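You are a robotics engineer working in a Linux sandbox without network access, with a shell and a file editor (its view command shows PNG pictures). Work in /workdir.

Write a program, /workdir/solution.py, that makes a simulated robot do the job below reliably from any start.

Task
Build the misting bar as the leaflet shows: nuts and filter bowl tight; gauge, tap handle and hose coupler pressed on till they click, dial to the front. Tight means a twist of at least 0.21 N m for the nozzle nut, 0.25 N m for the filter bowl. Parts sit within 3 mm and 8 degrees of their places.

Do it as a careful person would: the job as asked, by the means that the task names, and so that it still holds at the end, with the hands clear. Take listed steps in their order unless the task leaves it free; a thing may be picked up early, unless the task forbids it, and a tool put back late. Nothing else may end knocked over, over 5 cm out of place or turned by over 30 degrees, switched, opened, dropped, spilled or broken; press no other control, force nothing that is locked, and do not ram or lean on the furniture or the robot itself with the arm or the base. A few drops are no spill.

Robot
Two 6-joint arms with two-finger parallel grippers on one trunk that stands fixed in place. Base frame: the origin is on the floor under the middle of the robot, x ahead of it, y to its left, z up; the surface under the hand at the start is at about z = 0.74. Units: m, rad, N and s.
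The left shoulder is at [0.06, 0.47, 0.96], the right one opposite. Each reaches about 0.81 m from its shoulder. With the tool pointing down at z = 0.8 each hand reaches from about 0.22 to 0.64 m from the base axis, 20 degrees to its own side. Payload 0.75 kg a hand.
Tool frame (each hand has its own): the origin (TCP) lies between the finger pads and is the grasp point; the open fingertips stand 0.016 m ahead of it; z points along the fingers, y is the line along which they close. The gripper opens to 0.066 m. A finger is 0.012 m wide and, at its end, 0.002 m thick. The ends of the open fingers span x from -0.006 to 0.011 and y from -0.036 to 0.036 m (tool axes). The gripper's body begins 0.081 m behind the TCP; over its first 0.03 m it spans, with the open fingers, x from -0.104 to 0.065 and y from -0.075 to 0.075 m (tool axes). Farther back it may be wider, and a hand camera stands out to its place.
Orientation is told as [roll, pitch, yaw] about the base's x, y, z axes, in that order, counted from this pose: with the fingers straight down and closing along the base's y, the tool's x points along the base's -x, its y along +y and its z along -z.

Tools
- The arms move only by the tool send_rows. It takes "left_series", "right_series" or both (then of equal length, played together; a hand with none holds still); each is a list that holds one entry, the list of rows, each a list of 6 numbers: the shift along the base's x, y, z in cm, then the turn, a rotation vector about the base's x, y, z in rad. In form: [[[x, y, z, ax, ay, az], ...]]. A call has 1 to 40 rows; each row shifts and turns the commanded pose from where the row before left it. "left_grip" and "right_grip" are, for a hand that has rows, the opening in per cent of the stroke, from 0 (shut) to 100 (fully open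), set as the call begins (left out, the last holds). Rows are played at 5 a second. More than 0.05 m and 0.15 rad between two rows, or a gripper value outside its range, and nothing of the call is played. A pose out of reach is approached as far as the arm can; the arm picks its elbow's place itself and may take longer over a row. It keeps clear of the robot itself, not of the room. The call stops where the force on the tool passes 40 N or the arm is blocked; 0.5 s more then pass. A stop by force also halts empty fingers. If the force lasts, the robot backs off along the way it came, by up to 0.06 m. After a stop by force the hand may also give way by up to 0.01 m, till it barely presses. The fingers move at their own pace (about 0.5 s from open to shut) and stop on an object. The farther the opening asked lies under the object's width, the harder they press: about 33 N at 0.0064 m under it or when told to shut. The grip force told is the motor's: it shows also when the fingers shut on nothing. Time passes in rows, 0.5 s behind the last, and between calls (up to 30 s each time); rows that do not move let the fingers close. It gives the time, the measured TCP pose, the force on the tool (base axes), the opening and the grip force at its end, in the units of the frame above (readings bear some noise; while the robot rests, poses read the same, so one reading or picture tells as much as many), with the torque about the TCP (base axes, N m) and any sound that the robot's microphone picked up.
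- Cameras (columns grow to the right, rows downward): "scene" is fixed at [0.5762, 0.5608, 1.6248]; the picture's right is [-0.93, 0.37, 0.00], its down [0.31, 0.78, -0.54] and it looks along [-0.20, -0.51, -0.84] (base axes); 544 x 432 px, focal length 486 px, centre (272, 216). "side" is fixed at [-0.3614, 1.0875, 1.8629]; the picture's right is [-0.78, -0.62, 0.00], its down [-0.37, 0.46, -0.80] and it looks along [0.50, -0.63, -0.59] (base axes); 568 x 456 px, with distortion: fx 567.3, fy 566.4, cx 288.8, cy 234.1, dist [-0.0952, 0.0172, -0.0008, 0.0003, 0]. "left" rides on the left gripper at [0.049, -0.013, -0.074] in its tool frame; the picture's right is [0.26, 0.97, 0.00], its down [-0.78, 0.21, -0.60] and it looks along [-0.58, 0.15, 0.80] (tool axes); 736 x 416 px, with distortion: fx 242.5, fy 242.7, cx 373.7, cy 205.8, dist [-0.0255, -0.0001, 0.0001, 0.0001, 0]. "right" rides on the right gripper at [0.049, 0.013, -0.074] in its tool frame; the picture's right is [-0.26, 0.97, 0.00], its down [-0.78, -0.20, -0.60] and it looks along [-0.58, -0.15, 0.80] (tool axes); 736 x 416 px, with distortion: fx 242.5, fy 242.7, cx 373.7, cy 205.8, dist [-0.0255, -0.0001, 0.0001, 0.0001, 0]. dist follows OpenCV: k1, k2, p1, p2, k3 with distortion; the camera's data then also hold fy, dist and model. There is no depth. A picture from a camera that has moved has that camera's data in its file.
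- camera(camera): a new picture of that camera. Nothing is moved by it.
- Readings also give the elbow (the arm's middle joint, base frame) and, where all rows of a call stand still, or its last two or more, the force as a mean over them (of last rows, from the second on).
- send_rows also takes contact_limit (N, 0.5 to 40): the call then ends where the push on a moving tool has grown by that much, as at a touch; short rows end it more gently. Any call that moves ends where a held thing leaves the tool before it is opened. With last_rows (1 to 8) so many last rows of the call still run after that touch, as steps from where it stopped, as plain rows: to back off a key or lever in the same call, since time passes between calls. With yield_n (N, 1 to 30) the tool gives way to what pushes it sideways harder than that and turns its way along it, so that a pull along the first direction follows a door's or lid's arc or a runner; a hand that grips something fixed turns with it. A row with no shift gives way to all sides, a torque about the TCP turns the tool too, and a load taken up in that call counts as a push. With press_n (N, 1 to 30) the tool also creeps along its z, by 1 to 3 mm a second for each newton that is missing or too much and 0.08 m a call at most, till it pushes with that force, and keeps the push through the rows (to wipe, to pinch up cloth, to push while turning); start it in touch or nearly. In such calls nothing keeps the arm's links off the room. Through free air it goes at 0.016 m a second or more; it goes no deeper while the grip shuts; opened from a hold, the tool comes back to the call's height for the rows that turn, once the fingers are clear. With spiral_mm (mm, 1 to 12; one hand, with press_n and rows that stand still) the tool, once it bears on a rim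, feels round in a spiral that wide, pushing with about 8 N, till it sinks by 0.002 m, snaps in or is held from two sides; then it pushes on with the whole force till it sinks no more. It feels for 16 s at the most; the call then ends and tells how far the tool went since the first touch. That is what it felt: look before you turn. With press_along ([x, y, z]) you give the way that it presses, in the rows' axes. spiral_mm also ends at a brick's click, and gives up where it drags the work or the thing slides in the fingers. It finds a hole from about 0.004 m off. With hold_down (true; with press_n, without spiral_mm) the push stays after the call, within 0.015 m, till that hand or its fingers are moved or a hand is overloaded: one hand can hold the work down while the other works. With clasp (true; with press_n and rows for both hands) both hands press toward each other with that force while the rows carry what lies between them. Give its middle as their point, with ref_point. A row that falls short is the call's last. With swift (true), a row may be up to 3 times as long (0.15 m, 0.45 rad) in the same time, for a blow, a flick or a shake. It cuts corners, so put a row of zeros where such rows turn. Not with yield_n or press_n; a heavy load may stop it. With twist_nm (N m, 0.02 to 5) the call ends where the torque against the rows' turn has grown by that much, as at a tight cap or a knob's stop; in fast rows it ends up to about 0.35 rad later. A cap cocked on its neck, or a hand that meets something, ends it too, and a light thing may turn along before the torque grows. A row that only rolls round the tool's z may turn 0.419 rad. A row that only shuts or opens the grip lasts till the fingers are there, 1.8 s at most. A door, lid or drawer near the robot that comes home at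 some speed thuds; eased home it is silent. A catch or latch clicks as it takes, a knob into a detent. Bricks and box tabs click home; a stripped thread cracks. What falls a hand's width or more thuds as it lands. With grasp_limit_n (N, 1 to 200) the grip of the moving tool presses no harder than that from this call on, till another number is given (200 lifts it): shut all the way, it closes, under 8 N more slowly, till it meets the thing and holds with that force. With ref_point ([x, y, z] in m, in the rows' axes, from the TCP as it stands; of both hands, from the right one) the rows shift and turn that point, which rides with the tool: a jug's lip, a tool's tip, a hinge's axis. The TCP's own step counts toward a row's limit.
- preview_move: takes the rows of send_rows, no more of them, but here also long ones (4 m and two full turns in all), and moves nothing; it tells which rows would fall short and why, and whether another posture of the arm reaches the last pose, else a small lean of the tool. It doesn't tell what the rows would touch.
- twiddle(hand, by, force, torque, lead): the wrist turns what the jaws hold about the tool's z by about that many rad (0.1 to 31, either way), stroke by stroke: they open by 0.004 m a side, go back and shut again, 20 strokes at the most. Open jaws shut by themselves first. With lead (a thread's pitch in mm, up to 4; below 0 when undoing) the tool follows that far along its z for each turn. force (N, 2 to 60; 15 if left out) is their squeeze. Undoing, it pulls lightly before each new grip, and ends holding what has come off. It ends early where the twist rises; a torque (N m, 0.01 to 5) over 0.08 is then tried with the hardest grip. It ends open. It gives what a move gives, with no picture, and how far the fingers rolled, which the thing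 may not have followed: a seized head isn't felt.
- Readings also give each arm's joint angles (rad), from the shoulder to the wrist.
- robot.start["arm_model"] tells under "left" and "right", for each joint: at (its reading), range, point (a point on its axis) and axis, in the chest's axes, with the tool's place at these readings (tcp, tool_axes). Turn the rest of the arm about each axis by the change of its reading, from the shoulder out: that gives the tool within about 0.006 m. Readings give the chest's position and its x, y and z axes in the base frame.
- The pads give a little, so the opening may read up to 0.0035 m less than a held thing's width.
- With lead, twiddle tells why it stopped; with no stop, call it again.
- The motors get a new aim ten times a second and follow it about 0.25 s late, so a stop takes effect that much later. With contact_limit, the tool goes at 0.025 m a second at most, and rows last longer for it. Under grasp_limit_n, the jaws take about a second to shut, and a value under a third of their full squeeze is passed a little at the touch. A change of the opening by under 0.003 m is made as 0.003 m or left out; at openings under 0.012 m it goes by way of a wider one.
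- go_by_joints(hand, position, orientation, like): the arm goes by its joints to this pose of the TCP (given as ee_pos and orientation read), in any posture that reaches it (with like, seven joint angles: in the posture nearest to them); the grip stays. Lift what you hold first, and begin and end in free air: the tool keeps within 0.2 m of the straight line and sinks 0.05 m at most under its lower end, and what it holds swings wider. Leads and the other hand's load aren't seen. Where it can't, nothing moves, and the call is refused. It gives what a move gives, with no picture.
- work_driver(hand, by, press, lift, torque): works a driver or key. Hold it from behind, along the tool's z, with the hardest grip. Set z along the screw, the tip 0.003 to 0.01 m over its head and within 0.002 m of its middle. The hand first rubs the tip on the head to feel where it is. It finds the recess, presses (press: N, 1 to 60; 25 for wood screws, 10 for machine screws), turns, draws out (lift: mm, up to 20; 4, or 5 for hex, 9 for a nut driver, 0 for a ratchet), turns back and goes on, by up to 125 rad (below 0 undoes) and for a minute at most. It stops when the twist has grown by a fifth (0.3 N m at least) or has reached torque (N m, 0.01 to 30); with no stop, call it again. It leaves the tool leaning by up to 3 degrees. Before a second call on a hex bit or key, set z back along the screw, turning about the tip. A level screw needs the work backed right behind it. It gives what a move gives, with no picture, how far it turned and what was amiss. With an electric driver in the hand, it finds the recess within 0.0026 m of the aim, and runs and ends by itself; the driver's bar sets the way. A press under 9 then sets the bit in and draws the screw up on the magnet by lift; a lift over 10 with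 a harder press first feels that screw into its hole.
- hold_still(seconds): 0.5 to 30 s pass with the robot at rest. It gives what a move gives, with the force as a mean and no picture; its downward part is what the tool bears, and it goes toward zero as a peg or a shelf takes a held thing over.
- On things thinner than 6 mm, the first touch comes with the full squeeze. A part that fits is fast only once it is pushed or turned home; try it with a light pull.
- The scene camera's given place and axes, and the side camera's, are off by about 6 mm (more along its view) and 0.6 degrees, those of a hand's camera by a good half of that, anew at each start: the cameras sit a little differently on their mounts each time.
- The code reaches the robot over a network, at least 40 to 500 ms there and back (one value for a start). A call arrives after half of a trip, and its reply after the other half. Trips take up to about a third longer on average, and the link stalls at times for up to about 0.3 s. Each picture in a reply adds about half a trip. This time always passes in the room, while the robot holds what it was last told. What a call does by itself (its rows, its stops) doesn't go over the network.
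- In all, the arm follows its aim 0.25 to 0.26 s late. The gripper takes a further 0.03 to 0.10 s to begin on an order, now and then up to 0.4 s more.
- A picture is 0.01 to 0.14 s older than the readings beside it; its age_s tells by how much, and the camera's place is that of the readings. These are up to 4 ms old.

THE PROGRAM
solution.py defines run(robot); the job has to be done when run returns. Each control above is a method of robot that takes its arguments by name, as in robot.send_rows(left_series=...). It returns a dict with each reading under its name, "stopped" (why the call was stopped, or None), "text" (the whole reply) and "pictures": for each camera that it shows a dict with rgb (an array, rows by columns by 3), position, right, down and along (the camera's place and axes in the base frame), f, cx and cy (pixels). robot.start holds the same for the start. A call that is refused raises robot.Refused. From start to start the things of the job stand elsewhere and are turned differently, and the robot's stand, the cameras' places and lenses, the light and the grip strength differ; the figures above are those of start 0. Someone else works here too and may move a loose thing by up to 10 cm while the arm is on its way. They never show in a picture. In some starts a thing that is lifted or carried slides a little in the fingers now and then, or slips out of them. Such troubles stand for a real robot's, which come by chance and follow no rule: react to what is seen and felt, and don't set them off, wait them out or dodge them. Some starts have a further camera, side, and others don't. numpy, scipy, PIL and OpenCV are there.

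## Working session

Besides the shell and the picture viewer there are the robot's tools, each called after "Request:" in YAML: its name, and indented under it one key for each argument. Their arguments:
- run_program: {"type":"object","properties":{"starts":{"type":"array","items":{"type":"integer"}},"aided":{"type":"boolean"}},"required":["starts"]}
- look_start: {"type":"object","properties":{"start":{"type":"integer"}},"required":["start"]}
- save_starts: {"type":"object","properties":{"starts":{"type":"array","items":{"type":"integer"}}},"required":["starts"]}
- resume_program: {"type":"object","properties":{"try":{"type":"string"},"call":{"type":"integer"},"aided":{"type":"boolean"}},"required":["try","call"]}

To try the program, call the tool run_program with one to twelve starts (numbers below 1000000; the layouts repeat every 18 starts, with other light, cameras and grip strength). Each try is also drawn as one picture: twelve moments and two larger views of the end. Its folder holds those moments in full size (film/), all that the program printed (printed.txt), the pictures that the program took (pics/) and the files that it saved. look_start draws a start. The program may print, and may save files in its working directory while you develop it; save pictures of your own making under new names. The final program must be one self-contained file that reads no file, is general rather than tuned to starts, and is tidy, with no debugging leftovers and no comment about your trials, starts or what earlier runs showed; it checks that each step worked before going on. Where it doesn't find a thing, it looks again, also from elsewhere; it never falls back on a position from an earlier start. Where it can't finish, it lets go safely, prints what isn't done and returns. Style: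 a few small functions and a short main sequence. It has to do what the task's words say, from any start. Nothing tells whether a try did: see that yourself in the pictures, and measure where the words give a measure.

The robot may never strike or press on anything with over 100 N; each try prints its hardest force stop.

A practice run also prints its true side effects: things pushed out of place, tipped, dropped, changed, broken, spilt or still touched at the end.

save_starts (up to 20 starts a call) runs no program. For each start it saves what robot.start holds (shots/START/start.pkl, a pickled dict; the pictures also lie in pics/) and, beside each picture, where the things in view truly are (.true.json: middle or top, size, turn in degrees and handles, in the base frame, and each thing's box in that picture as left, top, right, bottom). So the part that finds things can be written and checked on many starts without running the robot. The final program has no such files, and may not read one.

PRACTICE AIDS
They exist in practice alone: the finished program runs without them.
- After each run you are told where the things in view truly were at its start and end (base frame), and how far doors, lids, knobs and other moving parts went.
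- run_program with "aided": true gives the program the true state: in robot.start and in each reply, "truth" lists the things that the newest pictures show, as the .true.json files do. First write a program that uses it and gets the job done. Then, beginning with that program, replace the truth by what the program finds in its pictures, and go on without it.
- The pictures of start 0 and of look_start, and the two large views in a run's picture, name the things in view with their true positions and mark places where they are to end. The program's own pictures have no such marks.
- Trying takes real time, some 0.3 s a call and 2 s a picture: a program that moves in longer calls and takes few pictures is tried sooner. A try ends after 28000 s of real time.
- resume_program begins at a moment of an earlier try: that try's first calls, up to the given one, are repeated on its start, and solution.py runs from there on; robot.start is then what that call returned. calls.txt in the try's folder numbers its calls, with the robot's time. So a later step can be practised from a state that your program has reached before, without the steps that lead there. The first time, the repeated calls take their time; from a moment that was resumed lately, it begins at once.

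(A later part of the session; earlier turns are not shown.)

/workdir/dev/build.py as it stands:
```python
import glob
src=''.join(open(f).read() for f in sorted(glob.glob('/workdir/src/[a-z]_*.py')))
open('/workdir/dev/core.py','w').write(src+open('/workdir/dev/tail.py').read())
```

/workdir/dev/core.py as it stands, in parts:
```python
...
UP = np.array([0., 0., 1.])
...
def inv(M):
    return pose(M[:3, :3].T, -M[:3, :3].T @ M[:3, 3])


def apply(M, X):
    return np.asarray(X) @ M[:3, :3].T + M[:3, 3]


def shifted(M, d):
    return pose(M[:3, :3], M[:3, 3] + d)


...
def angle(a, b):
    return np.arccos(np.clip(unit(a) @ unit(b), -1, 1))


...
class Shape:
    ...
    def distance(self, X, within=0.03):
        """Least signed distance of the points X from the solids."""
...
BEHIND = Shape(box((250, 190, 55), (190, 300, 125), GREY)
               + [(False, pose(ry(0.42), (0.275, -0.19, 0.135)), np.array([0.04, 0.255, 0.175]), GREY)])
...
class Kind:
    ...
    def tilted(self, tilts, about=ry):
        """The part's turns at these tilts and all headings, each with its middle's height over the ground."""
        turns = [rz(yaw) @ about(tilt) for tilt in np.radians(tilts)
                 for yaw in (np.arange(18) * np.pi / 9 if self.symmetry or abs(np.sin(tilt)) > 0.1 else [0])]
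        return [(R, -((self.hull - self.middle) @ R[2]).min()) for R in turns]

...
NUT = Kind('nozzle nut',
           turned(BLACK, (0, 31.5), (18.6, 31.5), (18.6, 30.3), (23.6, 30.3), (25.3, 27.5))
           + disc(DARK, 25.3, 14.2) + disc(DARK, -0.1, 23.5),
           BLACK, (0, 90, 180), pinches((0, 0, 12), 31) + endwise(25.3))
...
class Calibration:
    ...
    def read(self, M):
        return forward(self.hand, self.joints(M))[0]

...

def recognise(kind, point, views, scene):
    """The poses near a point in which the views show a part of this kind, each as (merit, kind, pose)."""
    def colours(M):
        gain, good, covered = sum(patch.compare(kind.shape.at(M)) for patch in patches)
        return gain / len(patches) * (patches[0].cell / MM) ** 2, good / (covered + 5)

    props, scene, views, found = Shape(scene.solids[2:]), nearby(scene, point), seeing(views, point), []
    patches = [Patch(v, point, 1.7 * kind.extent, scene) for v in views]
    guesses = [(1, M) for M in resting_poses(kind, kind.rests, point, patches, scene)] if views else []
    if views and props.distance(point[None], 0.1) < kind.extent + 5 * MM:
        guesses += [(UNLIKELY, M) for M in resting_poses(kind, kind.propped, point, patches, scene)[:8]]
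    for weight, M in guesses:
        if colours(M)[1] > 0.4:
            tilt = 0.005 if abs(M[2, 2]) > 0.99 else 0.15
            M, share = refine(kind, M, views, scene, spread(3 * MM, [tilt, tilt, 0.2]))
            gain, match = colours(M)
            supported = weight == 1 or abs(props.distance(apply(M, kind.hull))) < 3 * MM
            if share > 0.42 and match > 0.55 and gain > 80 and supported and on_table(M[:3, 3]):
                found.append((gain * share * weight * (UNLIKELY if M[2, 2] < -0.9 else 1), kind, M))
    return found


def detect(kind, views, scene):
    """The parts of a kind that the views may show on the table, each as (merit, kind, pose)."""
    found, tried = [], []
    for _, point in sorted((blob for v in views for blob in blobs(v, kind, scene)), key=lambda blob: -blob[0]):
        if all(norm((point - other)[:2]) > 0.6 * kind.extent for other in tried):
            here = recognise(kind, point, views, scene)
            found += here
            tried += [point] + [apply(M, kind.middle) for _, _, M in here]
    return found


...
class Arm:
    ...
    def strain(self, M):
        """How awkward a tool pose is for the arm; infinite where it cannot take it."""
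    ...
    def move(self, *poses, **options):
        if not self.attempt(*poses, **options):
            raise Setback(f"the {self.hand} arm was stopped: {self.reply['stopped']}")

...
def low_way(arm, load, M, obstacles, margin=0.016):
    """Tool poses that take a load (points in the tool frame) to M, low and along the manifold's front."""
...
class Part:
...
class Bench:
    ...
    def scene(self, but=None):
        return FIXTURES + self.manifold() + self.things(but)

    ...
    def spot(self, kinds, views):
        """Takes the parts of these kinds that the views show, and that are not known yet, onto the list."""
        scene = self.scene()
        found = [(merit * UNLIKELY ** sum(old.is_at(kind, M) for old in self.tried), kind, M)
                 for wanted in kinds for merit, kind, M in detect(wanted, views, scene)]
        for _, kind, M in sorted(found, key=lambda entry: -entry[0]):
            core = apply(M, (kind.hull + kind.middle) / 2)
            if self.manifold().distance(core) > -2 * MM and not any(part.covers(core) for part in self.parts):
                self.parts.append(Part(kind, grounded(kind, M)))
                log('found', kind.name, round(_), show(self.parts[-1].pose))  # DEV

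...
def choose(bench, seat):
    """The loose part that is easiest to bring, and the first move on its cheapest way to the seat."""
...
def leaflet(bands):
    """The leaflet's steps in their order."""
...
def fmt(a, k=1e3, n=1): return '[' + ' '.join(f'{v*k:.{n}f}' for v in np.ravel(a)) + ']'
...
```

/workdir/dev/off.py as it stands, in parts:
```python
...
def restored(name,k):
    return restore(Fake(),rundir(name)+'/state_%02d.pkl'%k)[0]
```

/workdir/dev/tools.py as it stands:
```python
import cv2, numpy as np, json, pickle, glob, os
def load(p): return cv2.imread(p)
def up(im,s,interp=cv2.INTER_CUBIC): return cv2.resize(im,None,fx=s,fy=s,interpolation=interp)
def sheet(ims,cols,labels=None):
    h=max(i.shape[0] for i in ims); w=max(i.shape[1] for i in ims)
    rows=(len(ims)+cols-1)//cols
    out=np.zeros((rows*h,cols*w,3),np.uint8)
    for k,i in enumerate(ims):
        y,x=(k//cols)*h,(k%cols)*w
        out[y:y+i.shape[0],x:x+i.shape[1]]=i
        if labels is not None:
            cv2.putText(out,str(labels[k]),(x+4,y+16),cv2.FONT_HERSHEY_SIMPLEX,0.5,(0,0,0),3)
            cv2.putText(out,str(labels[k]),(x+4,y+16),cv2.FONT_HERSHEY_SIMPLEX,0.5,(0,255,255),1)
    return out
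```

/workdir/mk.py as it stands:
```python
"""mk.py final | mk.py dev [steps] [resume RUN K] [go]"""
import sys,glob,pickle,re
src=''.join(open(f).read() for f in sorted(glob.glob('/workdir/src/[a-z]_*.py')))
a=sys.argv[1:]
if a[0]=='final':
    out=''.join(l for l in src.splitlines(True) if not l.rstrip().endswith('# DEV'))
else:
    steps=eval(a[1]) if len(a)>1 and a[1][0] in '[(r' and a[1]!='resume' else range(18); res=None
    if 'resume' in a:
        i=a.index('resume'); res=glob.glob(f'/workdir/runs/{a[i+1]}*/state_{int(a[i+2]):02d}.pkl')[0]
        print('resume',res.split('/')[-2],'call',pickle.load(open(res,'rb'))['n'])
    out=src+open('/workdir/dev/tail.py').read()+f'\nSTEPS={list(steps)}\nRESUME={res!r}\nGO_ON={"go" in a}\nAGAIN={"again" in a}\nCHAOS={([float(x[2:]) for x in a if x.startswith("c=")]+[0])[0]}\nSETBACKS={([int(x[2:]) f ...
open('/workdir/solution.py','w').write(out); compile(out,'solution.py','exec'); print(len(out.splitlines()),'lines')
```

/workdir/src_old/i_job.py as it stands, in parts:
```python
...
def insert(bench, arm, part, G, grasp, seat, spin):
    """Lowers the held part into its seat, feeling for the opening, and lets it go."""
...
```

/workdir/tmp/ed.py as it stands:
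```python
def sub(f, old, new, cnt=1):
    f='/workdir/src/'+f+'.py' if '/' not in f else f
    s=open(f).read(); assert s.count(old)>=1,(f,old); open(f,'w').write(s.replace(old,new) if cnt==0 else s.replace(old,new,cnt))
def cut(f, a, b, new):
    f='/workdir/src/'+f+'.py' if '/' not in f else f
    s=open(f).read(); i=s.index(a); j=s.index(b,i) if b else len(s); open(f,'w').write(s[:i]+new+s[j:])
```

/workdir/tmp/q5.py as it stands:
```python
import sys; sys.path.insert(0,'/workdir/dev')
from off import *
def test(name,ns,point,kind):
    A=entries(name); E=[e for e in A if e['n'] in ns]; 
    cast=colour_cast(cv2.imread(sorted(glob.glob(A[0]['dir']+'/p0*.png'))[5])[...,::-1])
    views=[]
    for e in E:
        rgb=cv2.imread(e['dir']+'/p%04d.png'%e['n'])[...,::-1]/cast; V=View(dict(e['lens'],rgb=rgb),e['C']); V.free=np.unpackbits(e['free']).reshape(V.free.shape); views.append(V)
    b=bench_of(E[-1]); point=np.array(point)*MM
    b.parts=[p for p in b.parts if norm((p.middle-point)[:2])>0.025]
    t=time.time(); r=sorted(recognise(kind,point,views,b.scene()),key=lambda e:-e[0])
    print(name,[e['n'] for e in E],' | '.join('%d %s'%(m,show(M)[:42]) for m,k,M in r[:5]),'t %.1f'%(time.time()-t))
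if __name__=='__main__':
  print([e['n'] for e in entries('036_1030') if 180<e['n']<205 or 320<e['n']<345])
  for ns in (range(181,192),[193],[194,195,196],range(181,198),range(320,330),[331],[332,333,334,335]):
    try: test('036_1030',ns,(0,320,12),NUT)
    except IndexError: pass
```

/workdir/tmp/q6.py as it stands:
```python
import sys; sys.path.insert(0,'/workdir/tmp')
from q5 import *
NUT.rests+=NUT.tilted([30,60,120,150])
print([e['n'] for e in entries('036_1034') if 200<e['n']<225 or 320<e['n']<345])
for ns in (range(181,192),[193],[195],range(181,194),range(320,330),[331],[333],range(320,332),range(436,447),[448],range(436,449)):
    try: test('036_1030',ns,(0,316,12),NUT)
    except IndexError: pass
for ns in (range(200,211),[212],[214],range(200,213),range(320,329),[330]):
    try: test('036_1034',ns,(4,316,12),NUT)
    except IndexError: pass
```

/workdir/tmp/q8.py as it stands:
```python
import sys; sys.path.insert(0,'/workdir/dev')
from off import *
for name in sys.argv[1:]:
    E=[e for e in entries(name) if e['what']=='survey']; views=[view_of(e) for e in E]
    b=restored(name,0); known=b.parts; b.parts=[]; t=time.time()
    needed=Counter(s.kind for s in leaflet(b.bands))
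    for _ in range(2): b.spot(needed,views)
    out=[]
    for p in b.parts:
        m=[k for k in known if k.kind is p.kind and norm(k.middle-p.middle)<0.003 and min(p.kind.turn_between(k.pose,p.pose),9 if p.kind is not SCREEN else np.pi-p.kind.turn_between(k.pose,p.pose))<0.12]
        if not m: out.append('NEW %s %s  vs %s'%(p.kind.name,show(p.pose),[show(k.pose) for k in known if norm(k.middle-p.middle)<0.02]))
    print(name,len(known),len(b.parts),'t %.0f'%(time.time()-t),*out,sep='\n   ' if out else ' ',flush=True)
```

```bash
pkill -f q8.py; cd /workdir/tmp; python - <<'E'
from ed import *
sub('e_find','''def recognise(kind, point, views, scene):
    """The poses near a point in which the views show a part of this kind, each as (merit, kind, pose)."""''','''def recognise(kind, point, views, scene, fallen):
    """The poses near a point in which the views show a part of this kind, each as (merit, kind, pose).

    A part that has fallen may also lean on something."""''')
sub('e_find','if views and props.distance(','if views and fallen and props.distance(')
sub('e_find','def detect(kind, views, scene):','def detect(kind, views, scene, fallen):')
sub('e_find','recognise(kind, point, views, scene)\n            found','recognise(kind, point, views, scene, fallen)\n            found')
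sub('h_bench','detect(wanted, views, scene)]','detect(wanted, views, scene, bool(self.tried))]')
sub('/workdir/tmp/q5.py','b.scene()),key','b.scene(),True),key')
sub('/workdir/tmp/q6.py','NUT.rests+=NUT.tilted([30,60,120,150])\n','')
E
export OMP_NUM_THREADS=1; python q6.py | cut -c1-150; python q8.py 031_73
```

```text
[204, 206, 208, 210, 212, 214, 223, 322, 324, 326, 328, 330, 332, 340]
036_1030 [185, 187, 189, 191] 281 [-0.6 326.1 11.2] tilt 39 dir -94 yaw -87 t 0.8
036_1030 [193] 337 [-0.7 328.0 11.1] tilt 53 dir -92 yaw -94 | 262 [-0.8 325.4 9.5] tilt 40 dir -92 yaw -96 | 261 [-2.9 309.4 14.9] tilt 85 dir 82 yaw
036_1030 [195] 242 [-0.8 325.4 9.0] tilt 36 dir -91 yaw -96 | 239 [-2.6 308.1 12.8] tilt 68 dir 82 yaw 82 t 0.4
036_1030 [185, 187, 189, 191, 193] 335 [-0.7 328.0 11.4] tilt 53 dir -92 yaw -93 | 293 [-0.8 326.2 11.0] tilt 42 dir -92 yaw -86 t 1.2
036_1030 [321, 323, 325, 327, 329] 272 [1.0 317.8 3.1] tilt 0 dir -86 yaw 0 | 216 [2.5 327.5 11.4] tilt 53 dir -97 yaw -98 t 0.6
036_1030 [331] 419 [1.2 328.1 11.7] tilt 54 dir -92 yaw -93 | 255 [1.0 326.7 9.5] tilt 40 dir -91 yaw -96 t 0.4
036_1030 [333] 434 [1.2 328.2 11.6] tilt 54 dir -92 yaw -93 | 265 [0.6 326.7 10.6] tilt 40 dir -87 yaw -94 | 226 [-3.8 315.0 9.2] tilt 31 dir 38 yaw 2
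036_1030 [321, 323, 325, 327, 329, 331] 312 [1.2 328.1 11.6] tilt 54 dir -92 yaw -93 | 201 [0.6 326.6 10.0] tilt 40 dir -87 yaw -83 t 0.9
036_1030 [436, 438, 440, 442, 444, 446] 330 [4.6 305.6 15.3] tilt 89 dir 94 yaw 94 | 268 [3.3 317.6 3.0] tilt 0 dir -117 yaw 0 t 0.8
036_1030 [448]  t 0.3
036_1030 [436, 438, 440, 442, 444, 446, 448] 269 [4.5 306.0 14.3] tilt 85 dir 94 yaw 94 | 247 [3.4 318.2 2.3] tilt 0 dir -162 yaw 0 | 187 [3.8 323.9 6
036_1034 [204, 206, 208, 210] 400 [3.7 322.7 8.0] tilt 25 dir -89 yaw -83 | 396 [4.4 322.6 7.8] tilt 25 dir -96 yaw -128 t 0.8
036_1034 [212] 540 [3.3 322.4 6.7] tilt 25 dir -90 yaw -97 | 297 [2.9 315.4 2.4] tilt 0 dir -165 yaw 0 | 287 [-0.0 309.0 11.6] tilt 55 dir 69 yaw 67 |
036_1034 [214] 485 [3.0 322.9 7.4] tilt 25 dir -88 yaw -96 | 267 [-1.4 309.5 11.7] tilt 57 dir 62 yaw 62 | 235 [2.2 311.8 26.3] tilt 148 dir 83 yaw 81
036_1034 [204, 206, 208, 210, 212] 426 [3.8 322.7 7.5] tilt 25 dir -92 yaw -127 | 423 [3.5 322.8 7.7] tilt 25 dir -90 yaw -84 | 204 [-0.3 308.4 10.9] 
036_1034 [322, 324, 326, 328] 409 [3.0 324.0 8.3] tilt 28 dir -90 yaw -84 | 408 [3.3 323.9 8.2] tilt 28 dir -93 yaw -126 | 192 [2.7 313.2 29.1] tilt 1
036_1034 [330] 447 [2.3 325.8 8.4] tilt 29 dir -91 yaw -97 | 340 [2.6 312.8 27.9] tilt 143 dir 93 yaw 97 | 333 [14.8 313.1 16.4] tilt 87 dir 166 yaw 1
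031_73 18 18 t 78
```

```bash
cd /workdir; python mk.py dev "[0,1,4,5,8,12,13,14,15,16,17]" go s=60 c=0.8; cat > tmp/q9.py <<'E'
import sys; sys.path.insert(0,'/workdir/dev')
from off import *
core.log=lambda *a: print(*a) if 'way' in a[0] else None
for name,ks in (('031_73',(0,4,8,11,12,13,14,15,16,17)),('031_81',(3,7,9,13,14,16))):
  for k in ks:
    b=restored(name,k); seat=leaflet(b.bands)[k]; part,move=choose(b,seat); arm,grasp,M0,target=move[1:]
    arm.read=arm.calibration.read(shifted(M0@grasp.G,UP*0.035)); arm.width=grasp.width
    goal=shifted(target@grasp.G,UP*(seat.mouth-seat.release+0.012)); t=time.time()
    print(part.kind.name,fmt(M0[:3,3],n=0),'lean %.0f %.0f'%tuple(np.degrees(angle((X@grasp.G)[:3,2],-UP)) for X in (M0,target)),end='')
    w=low_way(arm,apply(inv(grasp.G),part.kind.hull),goal,b.scene(part)+BEHIND)
    print('      t %.1f'%(time.time()-t),'max strain %.1f'%max(arm.strain(P) for P in w))
E
python tmp/q9.py
```

```text
1972 lines
tip strainer [-170 376 0] lean 0 0   way 16 True [37 37 49 49 49 49 43 43 43 43 37 37 61 79 79 79]
      t 0.2 max strain 0.0
orange nozzle [17 319 0] lean 0 0   way 20 True [38 38 38 38 38 38 38 38 38 38 38 38 38 38 38 38 74 86 86 86]
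      t 0.4 max strain 0.1
nozzle nut [-163 423 0] lean 0 0   way 18 True [38 38 38 38 38 38 44 44 44 44 44 38 38 38 104 110 110 110]
      t 0.4 max strain 0.0
nozzle nut [-193 314 0] lean 24 24   way 28 True [40 39 39 38 37 37 36 36 35 41 41 41 41 41 41 35 36 36 37 37 38 39 39 40 100 106 106 106]
      t 0.7 max strain 0.3
sealing ring [-30 -300 10] lean 12 12   way 20 True [39 39 57 69 69 69 57 39 39 39 39 39 39 39 39 75 75 81 81 81]
      t 0.7 max strain 0.0
filter screen [70 -483 -7] lean 12 12   way 30 True [38 38 38 38 38 38 38 38 38 38 38 38 80 80 80 80 80 56 56 38 38 38 38 38 38 68 80 80 80 80]
      t 0.5 max strain 0.2
filter bowl [90 -319 0] lean 12 12   way 24 True [40 40 40 40 70 82 82 82 82 82 82 76 76 76 76 76 64 64 70 118 118 118 118 118]
      t 0.4 max strain 0.5
gauge [-30 -385 4] lean 24 24   way 20 True [37 37 37 37 37 37 37 37 37 37 37 37 37 37 37 37 37 73 73 73]
      t 0.3 max strain 0.2
tap handle [-134 -268 8] lean 6 8   way 8 True [35 35 35 35 36 36 36 36]
      t 0.2 max strain 0.0
hose coupler [-115 -380 0] lean 0 0   way 15 True [41 41 41 41 41 41 41 41 41 41 41 77 83 83 83]
      t 0.3 max strain 0.0
tip strainer [-143 364 0] lean 24 24   way 31 True [40 39 39 39 39 38 44 44 44 44 44 44 38 38 38 38 38 38 38 38 38 39 39 39 39 40 40 70 76 76 76]
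      t 0.5 max strain 0.4
blue nozzle [-155 434 0] lean 24 24   way 27 True [38 38 38 38 38 38 38 44 44 44 44 38 38 38 38 38 38 38 38 38 38 38 38 38 86 86 86]
      t 0.5 max strain 0.3
nozzle nut [86 434 0] lean 12 12   way 22 True [38 38 38 38 38 38 44 44 44 44 80 92 92 92 92 56 38 38 80 110 110 110]
      t 0.5 max strain 0.0
filter screen [48 -484 -7] lean 12 12   way 30 True [38 38 38 38 38 38 38 38 38 38 38 38 74 80 80 80 74 50 50 38 38 38 38 38 38 74 80 80 80 80]
      t 0.5 max strain 0.2
filter bowl [-202 -240 0] lean 12 12   way 19 True [40 40 39 39 39 39 39 39 39 39 39 40 40 64 118 118 118 118 118]
      t 0.3 max strain 0.6
tap handle [-129 -253 7] lean 5 8   way 12 True [35 35 35 35 35 36 35 36 36 36 36 36]
      t 0.3 max strain 0.0
```

Request:
run_program:
  starts: [1008,1011,1013,1017,1020,1023]

```text
start 1008: the program crashed; ended at 58 s after 22 calls; force stops 0; side effects: none; picture: runs/037_start1008/film.png
truly, at the start (base frame, m): misting manifold middle [0.545, -0.08, 0.78], turned -90.0 degrees; tip strainer middle [0.39, 0.259, 0.762], turned 159.0 degrees; misting nozzle middle [0.377, 0.158, 0.76], turned -176.0 degrees; tip strainer middle [0.437, 0.237, 0.76], turned 154.0 degrees; misting nozzle middle [0.431, 0.154, 0.76], turned -37.0 degrees; tip strainer middle [0.565, 0.238, 0.761], turned 68.0 degrees; misting nozzle middle [0.361, 0.212, 0.76], turned -118.0 degrees; tip strainer middle [0.647, 0.194, 0.762], turned 134.0 degrees; misting nozzle middle [0.591, 0.298, 0.76], turned 14.0 degrees; sealing ring middle [0.515, -0.38, 0.759], turned -90.0 degrees; filter screen middle [0.583, -0.562, 0.767], turned 117.0 degrees; nozzle nut middle [0.432, 0.356, 0.761], turned -164.0 degrees; nozzle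 nut middle [0.48, 0.322, 0.761], turned -90.0 degrees; nozzle nut middle [0.54, 0.322, 0.761], turned -90.0 degrees; nozzle nut middle [0.638, 0.312, 0.761], turned 12.0 degrees; filter bowl middle [0.637, -0.355, 0.776], turned 174.0 degrees
truly, at the end (base frame, m): misting manifold middle [0.545, -0.08, 0.78], turned -90.0 degrees; tip strainer middle [0.39, 0.259, 0.762], turned 159.0 degrees; misting nozzle middle [0.377, 0.158, 0.76], turned -176.0 degrees; tip strainer middle [0.437, 0.237, 0.76], turned 154.0 degrees; misting nozzle middle [0.431, 0.154, 0.76], turned -37.0 degrees; tip strainer middle [0.565, 0.238, 0.761], turned 68.0 degrees; misting nozzle middle [0.361, 0.212, 0.76], turned -118.0 degrees; tip strainer middle [0.647, 0.194, 0.762], turned 134.0 degrees; misting nozzle middle [0.591, 0.298, 0.76], turned 14.0 degrees; sealing ring middle [0.515, -0.38, 0.759], turned -90.0 degrees; filter screen middle [0.583, -0.562, 0.767], turned 117.0 degrees; nozzle nut middle [0.432, 0.356, 0.761], turned -164.0 degrees; nozzle nut middle [0.48, 0.322, 0.761], turned -90.0 degrees; nozzle nut middle [0.54, 0.322, 0.761], turned -90.0 degrees; nozzle nut middle [0.638, 0.312, 0.761], turned 12.0 degrees; filter bowl middle [0.637, -0.355, 0.776], turned 174.0 degrees
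Traceback (most recent call last):
  File "solution.py", line 1956, in run
    if not persist(partial(fit, bench, seat), 14):
           ~~~~~~~^^^^^^^^^^^^^^^^^^^^^^^^^^^^^^^
  File "solution.py", line 1820, in persist
    result = action()
  File "solution.py", line 1809, in fit
    bring(bench, seat)
    ~~~~~^^^^^^^^^^^^^
  File "solution.py", line 1633, in bring
    bench.tried.append(Part(kind, part.pose))
                            ^^^^
NameError: name 'kind' is not defined. Did you mean: 'Kind'?

start 1011: the program crashed; ended at 66 s after 22 calls; force stops 0; side effects: none; picture: runs/037_start1011/film.png
truly, at the start (base frame, m): misting manifold middle [0.545, -0.03, 0.78], turned -90.0 degrees; tip strainer middle [0.404, 0.221, 0.762], turned 38.0 degrees; misting nozzle middle [0.403, 0.279, 0.759], turned -51.0 degrees; tip strainer middle [0.373, 0.344, 0.762], turned -154.0 degrees; misting nozzle middle [0.463, 0.216, 0.76], turned 15.0 degrees; tip strainer middle [0.497, 0.293, 0.762], turned -52.0 degrees; misting nozzle middle [0.645, 0.241, 0.76], turned 137.0 degrees; tip strainer middle [0.64, 0.382, 0.762], turned 82.0 degrees; misting nozzle middle [0.626, 0.333, 0.76], turned 125.0 degrees; sealing ring middle [0.515, -0.33, 0.759], turned -90.0 degrees; filter screen middle [0.514, -0.516, 0.767], turned 108.0 degrees; nozzle nut middle [0.42, 0.372, 0.761], turned -90.0 degrees; nozzle nut middle [0.359, 0.273, 0.761], turned -171.0 degrees; nozzle nut middle [0.54, 0.372, 0.761], turned -90.0 degrees; nozzle nut middle [0.472, 0.355, 0.761], turned -68.0 degrees; filter bowl middle [0.641, -0.303, 0.776], turned 168.0 degrees
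truly, at the end (base frame, m): misting manifold middle [0.545, -0.03, 0.78], turned -90.0 degrees; tip strainer middle [0.404, 0.221, 0.762], turned 38.0 degrees; misting nozzle middle [0.403, 0.279, 0.759], turned -51.0 degrees; tip strainer middle [0.373, 0.344, 0.762], turned -154.0 degrees; misting nozzle middle [0.463, 0.216, 0.76], turned 15.0 degrees; tip strainer middle [0.497, 0.293, 0.762], turned -52.0 degrees; misting nozzle middle [0.645, 0.241, 0.76], turned 137.0 degrees; tip strainer middle [0.64, 0.382, 0.762], turned 82.0 degrees; misting nozzle middle [0.626, 0.333, 0.76], turned 125.0 degrees; sealing ring middle [0.515, -0.33, 0.759], turned -90.0 degrees; filter screen middle [0.514, -0.516, 0.767], turned 108.0 degrees; nozzle nut middle [0.42, 0.372, 0.761], turned -90.0 degrees; nozzle nut middle [0.359, 0.273, 0.761], turned -171.0 degrees; nozzle nut middle [0.54, 0.372, 0.761], turned -90.0 degrees; nozzle nut middle [0.472, 0.355, 0.761], turned -68.0 degrees; filter bowl middle [0.641, -0.303, 0.776], turned 168.0 degrees
Traceback (most recent call last):
  File "solution.py", line 1956, in run
    if not persist(partial(fit, bench, seat), 14):
           ~~~~~~~^^^^^^^^^^^^^^^^^^^^^^^^^^^^^^^
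  File "solution.py", line 1820, in persist
    result = action()
  File "solution.py", line 1809, in fit
    bring(bench, seat)
    ~~~~~^^^^^^^^^^^^^
  File "solution.py", line 1633, in bring
    bench.tried.append(Part(kind, part.pose))
                            ^^^^
NameError: name 'kind' is not defined. Did you mean: 'Kind'?

start 1013: the program crashed; ended at 70 s after 26 calls; force stops 0; side effects: none; picture: runs/037_start1013/film.png
truly, at the start (base frame, m): misting manifold middle [0.445, 0.02, 0.78], turned -90.0 degrees; tip strainer middle [0.531, 0.357, 0.762], turned 106.0 degrees; misting nozzle middle [0.264, 0.417, 0.76], turned 94.0 degrees; tip strainer middle [0.46, 0.413, 0.762], turned 178.0 degrees; misting nozzle middle [0.286, 0.272, 0.76], turned 85.0 degrees; tip strainer middle [0.44, 0.305, 0.765], turned -90.0 degrees; misting nozzle middle [0.279, 0.334, 0.76], turned -73.0 degrees; tip strainer middle [0.5, 0.305, 0.765], turned -90.0 degrees; misting nozzle middle [0.527, 0.399, 0.76], turned -139.0 degrees; sealing ring middle [0.415, -0.28, 0.759], turned -90.0 degrees; filter screen middle [0.446, -0.46, 0.767], turned -138.0 degrees; nozzle nut middle [0.332, 0.272, 0.761], turned 127.0 degrees; nozzle nut middle [0.319, 0.396, 0.761], turned 129.0 degrees; nozzle nut middle [0.463, 0.457, 0.761], turned 60.0 degrees; nozzle nut middle [0.535, 0.444, 0.761], turned -72.0 degrees; filter bowl middle [0.527, -0.237, 0.776], turned -84.0 degrees
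truly, at the end (base frame, m): misting manifold middle [0.445, 0.02, 0.78], turned -90.0 degrees; tip strainer middle [0.531, 0.357, 0.762], turned 106.0 degrees; misting nozzle middle [0.264, 0.417, 0.76], turned 94.0 degrees; tip strainer middle [0.46, 0.413, 0.762], turned 178.0 degrees; misting nozzle middle [0.286, 0.272, 0.76], turned 85.0 degrees; tip strainer middle [0.44, 0.305, 0.765], turned -90.0 degrees; misting nozzle middle [0.279, 0.334, 0.76], turned -73.0 degrees; tip strainer middle [0.5, 0.305, 0.765], turned -90.0 degrees; misting nozzle middle [0.527, 0.399, 0.76], turned -139.0 degrees; sealing ring middle [0.415, -0.28, 0.759], turned -90.0 degrees; filter screen middle [0.446, -0.46, 0.767], turned -138.0 degrees; nozzle nut middle [0.332, 0.272, 0.761], turned 127.0 degrees; nozzle nut middle [0.319, 0.396, 0.761], turned 129.0 degrees; nozzle nut middle [0.463, 0.457, 0.761], turned 60.0 degrees; nozzle nut middle [0.535, 0.444, 0.761], turned -72.0 degrees; filter bowl middle [0.527, -0.237, 0.776], turned -84.0 degrees
Traceback (most recent call last):
  File "solution.py", line 1956, in run
    if not persist(partial(fit, bench, seat), 14):
           ~~~~~~~^^^^^^^^^^^^^^^^^^^^^^^^^^^^^^^
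  File "solution.py", line 1820, in persist
    result = action()
  File "solution.py", line 1809, in fit
    bring(bench, seat)
    ~~~~~^^^^^^^^^^^^^
  File "solution.py", line 1633, in bring
    bench.tried.append(Part(kind, part.pose))
                            ^^^^
NameError: name 'kind' is not defined. Did you mean: 'Kind'?

start 1017: the program crashed; ended at 53 s after 22 calls; force stops 0; side effects: none; picture: runs/037_start1017/film.png
truly, at the start (base frame, m): misting manifold middle [0.495, -0.03, 0.78], turned -90.0 degrees; tip strainer middle [0.418, 0.211, 0.762], turned -122.0 degrees; misting nozzle middle [0.426, 0.288, 0.759], turned 146.0 degrees; tip strainer middle [0.451, 0.386, 0.762], turned 41.0 degrees; misting nozzle middle [0.375, 0.214, 0.76], turned -175.0 degrees; tip strainer middle [0.429, 0.338, 0.762], turned 107.0 degrees; misting nozzle middle [0.319, 0.29, 0.76], turned -62.0 degrees; tip strainer middle [0.352, 0.334, 0.762], turned 8.0 degrees; misting nozzle middle [0.34, 0.404, 0.76], turned 32.0 degrees; sealing ring middle [0.465, -0.33, 0.759], turned -90.0 degrees; filter screen middle [0.542, -0.514, 0.767], turned -149.0 degrees; nozzle nut middle [0.312, 0.215, 0.761], turned 33.0 degrees; nozzle nut middle [0.597, 0.325, 0.761], turned -111.0 degrees; nozzle nut middle [0.58, 0.404, 0.761], turned -156.0 degrees; nozzle nut middle [0.387, 0.395, 0.761], turned 136.0 degrees; filter bowl middle [0.293, -0.27, 0.776], turned 143.0 degrees
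truly, at the end (base frame, m): misting manifold middle [0.495, -0.03, 0.78], turned -90.0 degrees; tip strainer middle [0.418, 0.211, 0.762], turned -122.0 degrees; misting nozzle middle [0.426, 0.288, 0.759], turned 146.0 degrees; tip strainer middle [0.451, 0.386, 0.762], turned 41.0 degrees; misting nozzle middle [0.375, 0.214, 0.76], turned -175.0 degrees; tip strainer middle [0.429, 0.338, 0.762], turned 107.0 degrees; misting nozzle middle [0.319, 0.29, 0.76], turned -62.0 degrees; tip strainer middle [0.352, 0.334, 0.762], turned 8.0 degrees; misting nozzle middle [0.34, 0.404, 0.76], turned 32.0 degrees; sealing ring middle [0.465, -0.33, 0.759], turned -90.0 degrees; filter screen middle [0.542, -0.514, 0.767], turned -149.0 degrees; nozzle nut middle [0.312, 0.215, 0.761], turned 33.0 degrees; nozzle nut middle [0.597, 0.325, 0.761], turned -111.0 degrees; nozzle nut middle [0.58, 0.404, 0.761], turned -156.0 degrees; nozzle nut middle [0.387, 0.395, 0.761], turned 136.0 degrees; filter bowl middle [0.293, -0.27, 0.776], turned 143.0 degrees
Traceback (most recent call last):
  File "solution.py", line 1956, in run
    if not persist(partial(fit, bench, seat), 14):
           ~~~~~~~^^^^^^^^^^^^^^^^^^^^^^^^^^^^^^^
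  File "solution.py", line 1820, in persist
    result = action()
  File "solution.py", line 1809, in fit
    bring(bench, seat)
    ~~~~~^^^^^^^^^^^^^
  File "solution.py", line 1633, in bring
    bench.tried.append(Part(kind, part.pose))
                            ^^^^
NameError: name 'kind' is not defined. Did you mean: 'Kind'?

start 1020: the program crashed; ended at 58 s after 22 calls; force stops 0; side effects: none; picture: runs/037_start1020/film.png
truly, at the start (base frame, m): misting manifold middle [0.495, -0.08, 0.78], turned -90.0 degrees; tip strainer middle [0.41, 0.353, 0.762], turned 176.0 degrees; misting nozzle middle [0.426, 0.3, 0.756], turned -169.0 degrees; tip strainer middle [0.594, 0.183, 0.762], turned -65.0 degrees; misting nozzle middle [0.503, 0.288, 0.76], turned 99.0 degrees; tip strainer middle [0.386, 0.237, 0.762], turned -1.0 degrees; misting nozzle middle [0.312, 0.264, 0.76], turned 38.0 degrees; tip strainer middle [0.55, 0.205, 0.765], turned -90.0 degrees; misting nozzle middle [0.37, 0.291, 0.76], turned -63.0 degrees; sealing ring middle [0.465, -0.38, 0.759], turned -90.0 degrees; filter screen middle [0.538, -0.504, 0.775], turned 43.0 degrees; nozzle nut middle [0.555, 0.326, 0.761], turned -59.0 degrees; nozzle nut middle [0.599, 0.268, 0.761], turned 35.0 degrees; nozzle nut middle [0.369, 0.159, 0.761], turned -103.0 degrees; nozzle nut middle [0.302, 0.312, 0.761], turned -159.0 degrees; filter bowl middle [0.323, -0.432, 0.776], turned -41.0 degrees
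truly, at the end (base frame, m): misting manifold middle [0.495, -0.08, 0.78], turned -90.0 degrees; tip strainer middle [0.41, 0.353, 0.762], turned 176.0 degrees; misting nozzle middle [0.426, 0.3, 0.756], turned -169.0 degrees; tip strainer middle [0.594, 0.183, 0.762], turned -65.0 degrees; misting nozzle middle [0.503, 0.288, 0.76], turned 99.0 degrees; tip strainer middle [0.386, 0.237, 0.762], turned -1.0 degrees; misting nozzle middle [0.312, 0.264, 0.76], turned 38.0 degrees; tip strainer middle [0.55, 0.205, 0.765], turned -90.0 degrees; misting nozzle middle [0.37, 0.291, 0.76], turned -63.0 degrees; sealing ring middle [0.465, -0.38, 0.759], turned -90.0 degrees; filter screen middle [0.538, -0.504, 0.775], turned 43.0 degrees; nozzle nut middle [0.555, 0.326, 0.761], turned -59.0 degrees; nozzle nut middle [0.599, 0.268, 0.761], turned 35.0 degrees; nozzle nut middle [0.369, 0.159, 0.761], turned -103.0 degrees; nozzle nut middle [0.302, 0.312, 0.761], turned -159.0 degrees; filter bowl middle [0.323, -0.432, 0.776], turned -41.0 degrees
Traceback (most recent call last):
  File "solution.py", line 1956, in run
    if not persist(partial(fit, bench, seat), 14):
           ~~~~~~~^^^^^^^^^^^^^^^^^^^^^^^^^^^^^^^
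  File "solution.py", line 1820, in persist
    result = action()
  File "solution.py", line 1809, in fit
    bring(bench, seat)
    ~~~~~^^^^^^^^^^^^^
  File "solution.py", line 1633, in bring
    bench.tried.append(Part(kind, part.pose))
                            ^^^^
NameError: name 'kind' is not defined. Did you mean: 'Kind'?

start 1023: the program crashed; ended at 62 s after 22 calls; force stops 0; side effects: none; picture: runs/037_start1023/film.png
truly, at the start (base frame, m): misting manifold middle [0.536, -0.067, 0.78], turned -92.0 degrees; tip strainer middle [0.577, 0.355, 0.762], turned 180.0 degrees; misting nozzle middle [0.381, 0.258, 0.756], turned -73.0 degrees; tip strainer middle [0.362, 0.191, 0.762], turned 144.0 degrees; misting nozzle middle [0.645, 0.325, 0.76], turned -43.0 degrees; tip strainer middle [0.374, 0.32, 0.762], turned 64.0 degrees; misting nozzle middle [0.564, 0.249, 0.759], turned 160.0 degrees; tip strainer middle [0.637, 0.175, 0.762], turned 70.0 degrees; misting nozzle middle [0.582, 0.306, 0.76], turned 26.0 degrees; sealing ring middle [0.496, -0.366, 0.759], turned -92.0 degrees; filter screen middle [0.62, -0.557, 0.767], turned -91.0 degrees; nozzle nut middle [0.437, 0.171, 0.761], turned 156.0 degrees; nozzle nut middle [0.484, 0.337, 0.761], turned -92.0 degrees; nozzle nut middle [0.534, 0.356, 0.761], turned 28.0 degrees; nozzle nut middle [0.652, 0.279, 0.761], turned 83.0 degrees; filter bowl middle [0.609, -0.383, 0.776], turned 172.0 degrees
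truly, at the end (base frame, m): misting manifold middle [0.536, -0.067, 0.78], turned -92.0 degrees; tip strainer middle [0.577, 0.355, 0.762], turned 180.0 degrees; misting nozzle middle [0.381, 0.258, 0.756], turned -73.0 degrees; tip strainer middle [0.362, 0.191, 0.762], turned 144.0 degrees; misting nozzle middle [0.645, 0.325, 0.76], turned -43.0 degrees; tip strainer middle [0.374, 0.32, 0.762], turned 64.0 degrees; misting nozzle middle [0.564, 0.249, 0.759], turned 160.0 degrees; tip strainer middle [0.637, 0.175, 0.762], turned 70.0 degrees; misting nozzle middle [0.582, 0.306, 0.76], turned 26.0 degrees; sealing ring middle [0.496, -0.366, 0.759], turned -92.0 degrees; filter screen middle [0.62, -0.557, 0.767], turned -91.0 degrees; nozzle nut middle [0.437, 0.171, 0.761], turned 156.0 degrees; nozzle nut middle [0.484, 0.337, 0.761], turned -92.0 degrees; nozzle nut middle [0.534, 0.356, 0.761], turned 28.0 degrees; nozzle nut middle [0.652, 0.279, 0.761], turned 83.0 degrees; filter bowl middle [0.609, -0.383, 0.776], turned 172.0 degrees
Traceback (most recent call last):
  File "solution.py", line 1956, in run
    if not persist(partial(fit, bench, seat), 14):
           ~~~~~~~^^^^^^^^^^^^^^^^^^^^^^^^^^^^^^^
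  File "solution.py", line 1820, in persist
    result = action()
  File "solution.py", line 1809, in fit
    bring(bench, seat)
    ~~~~~^^^^^^^^^^^^^
  File "solution.py", line 1633, in bring
    bench.tried.append(Part(kind, part.pose))
                            ^^^^
NameError: name 'kind' is not defined. Did you mean: 'Kind'?
```

```bash
cd /workdir; cat >> mk.py <<'E'
import symtable,builtins
top=symtable.symtable(out,'s','exec'); defined={s.get_name() for s in top.get_symbols() if s.is_assigned() or s.is_imported() or s.is_namespace()}|set(dir(builtins)); used=set()
def walk(t):
    for s in t.get_symbols():
        if s.is_referenced() and (s.is_global() or t is top):
            used.add(s.get_name())
            if s.get_name() not in defined: print('UNDEFINED',s.get_name(),'in',t.get_name())
    for c in t.get_children(): walk(c)
walk(top)
if a[0]=='final': print('unused',[n for n in defined-used-set(dir(builtins)) if n!='run'], 'long',[i+1 for i,l in enumerate(out.splitlines()) if len(l)>120])
E
python mk.py final; cd tmp; python - <<'E'
from ed import *
sub('i_job','bench.tried.append(Part(kind, part.pose))','bench.tried.append(Part(part.kind, part.pose))')
E
cd ..; python mk.py final; python mk.py dev "[0,1,4,5,8,12,13,14,15,16,17]" go s=60 c=0.8
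```

```text
1851 lines
UNDEFINED kind in bring
unused [] long []
1851 lines
unused [] long []
1972 lines
```

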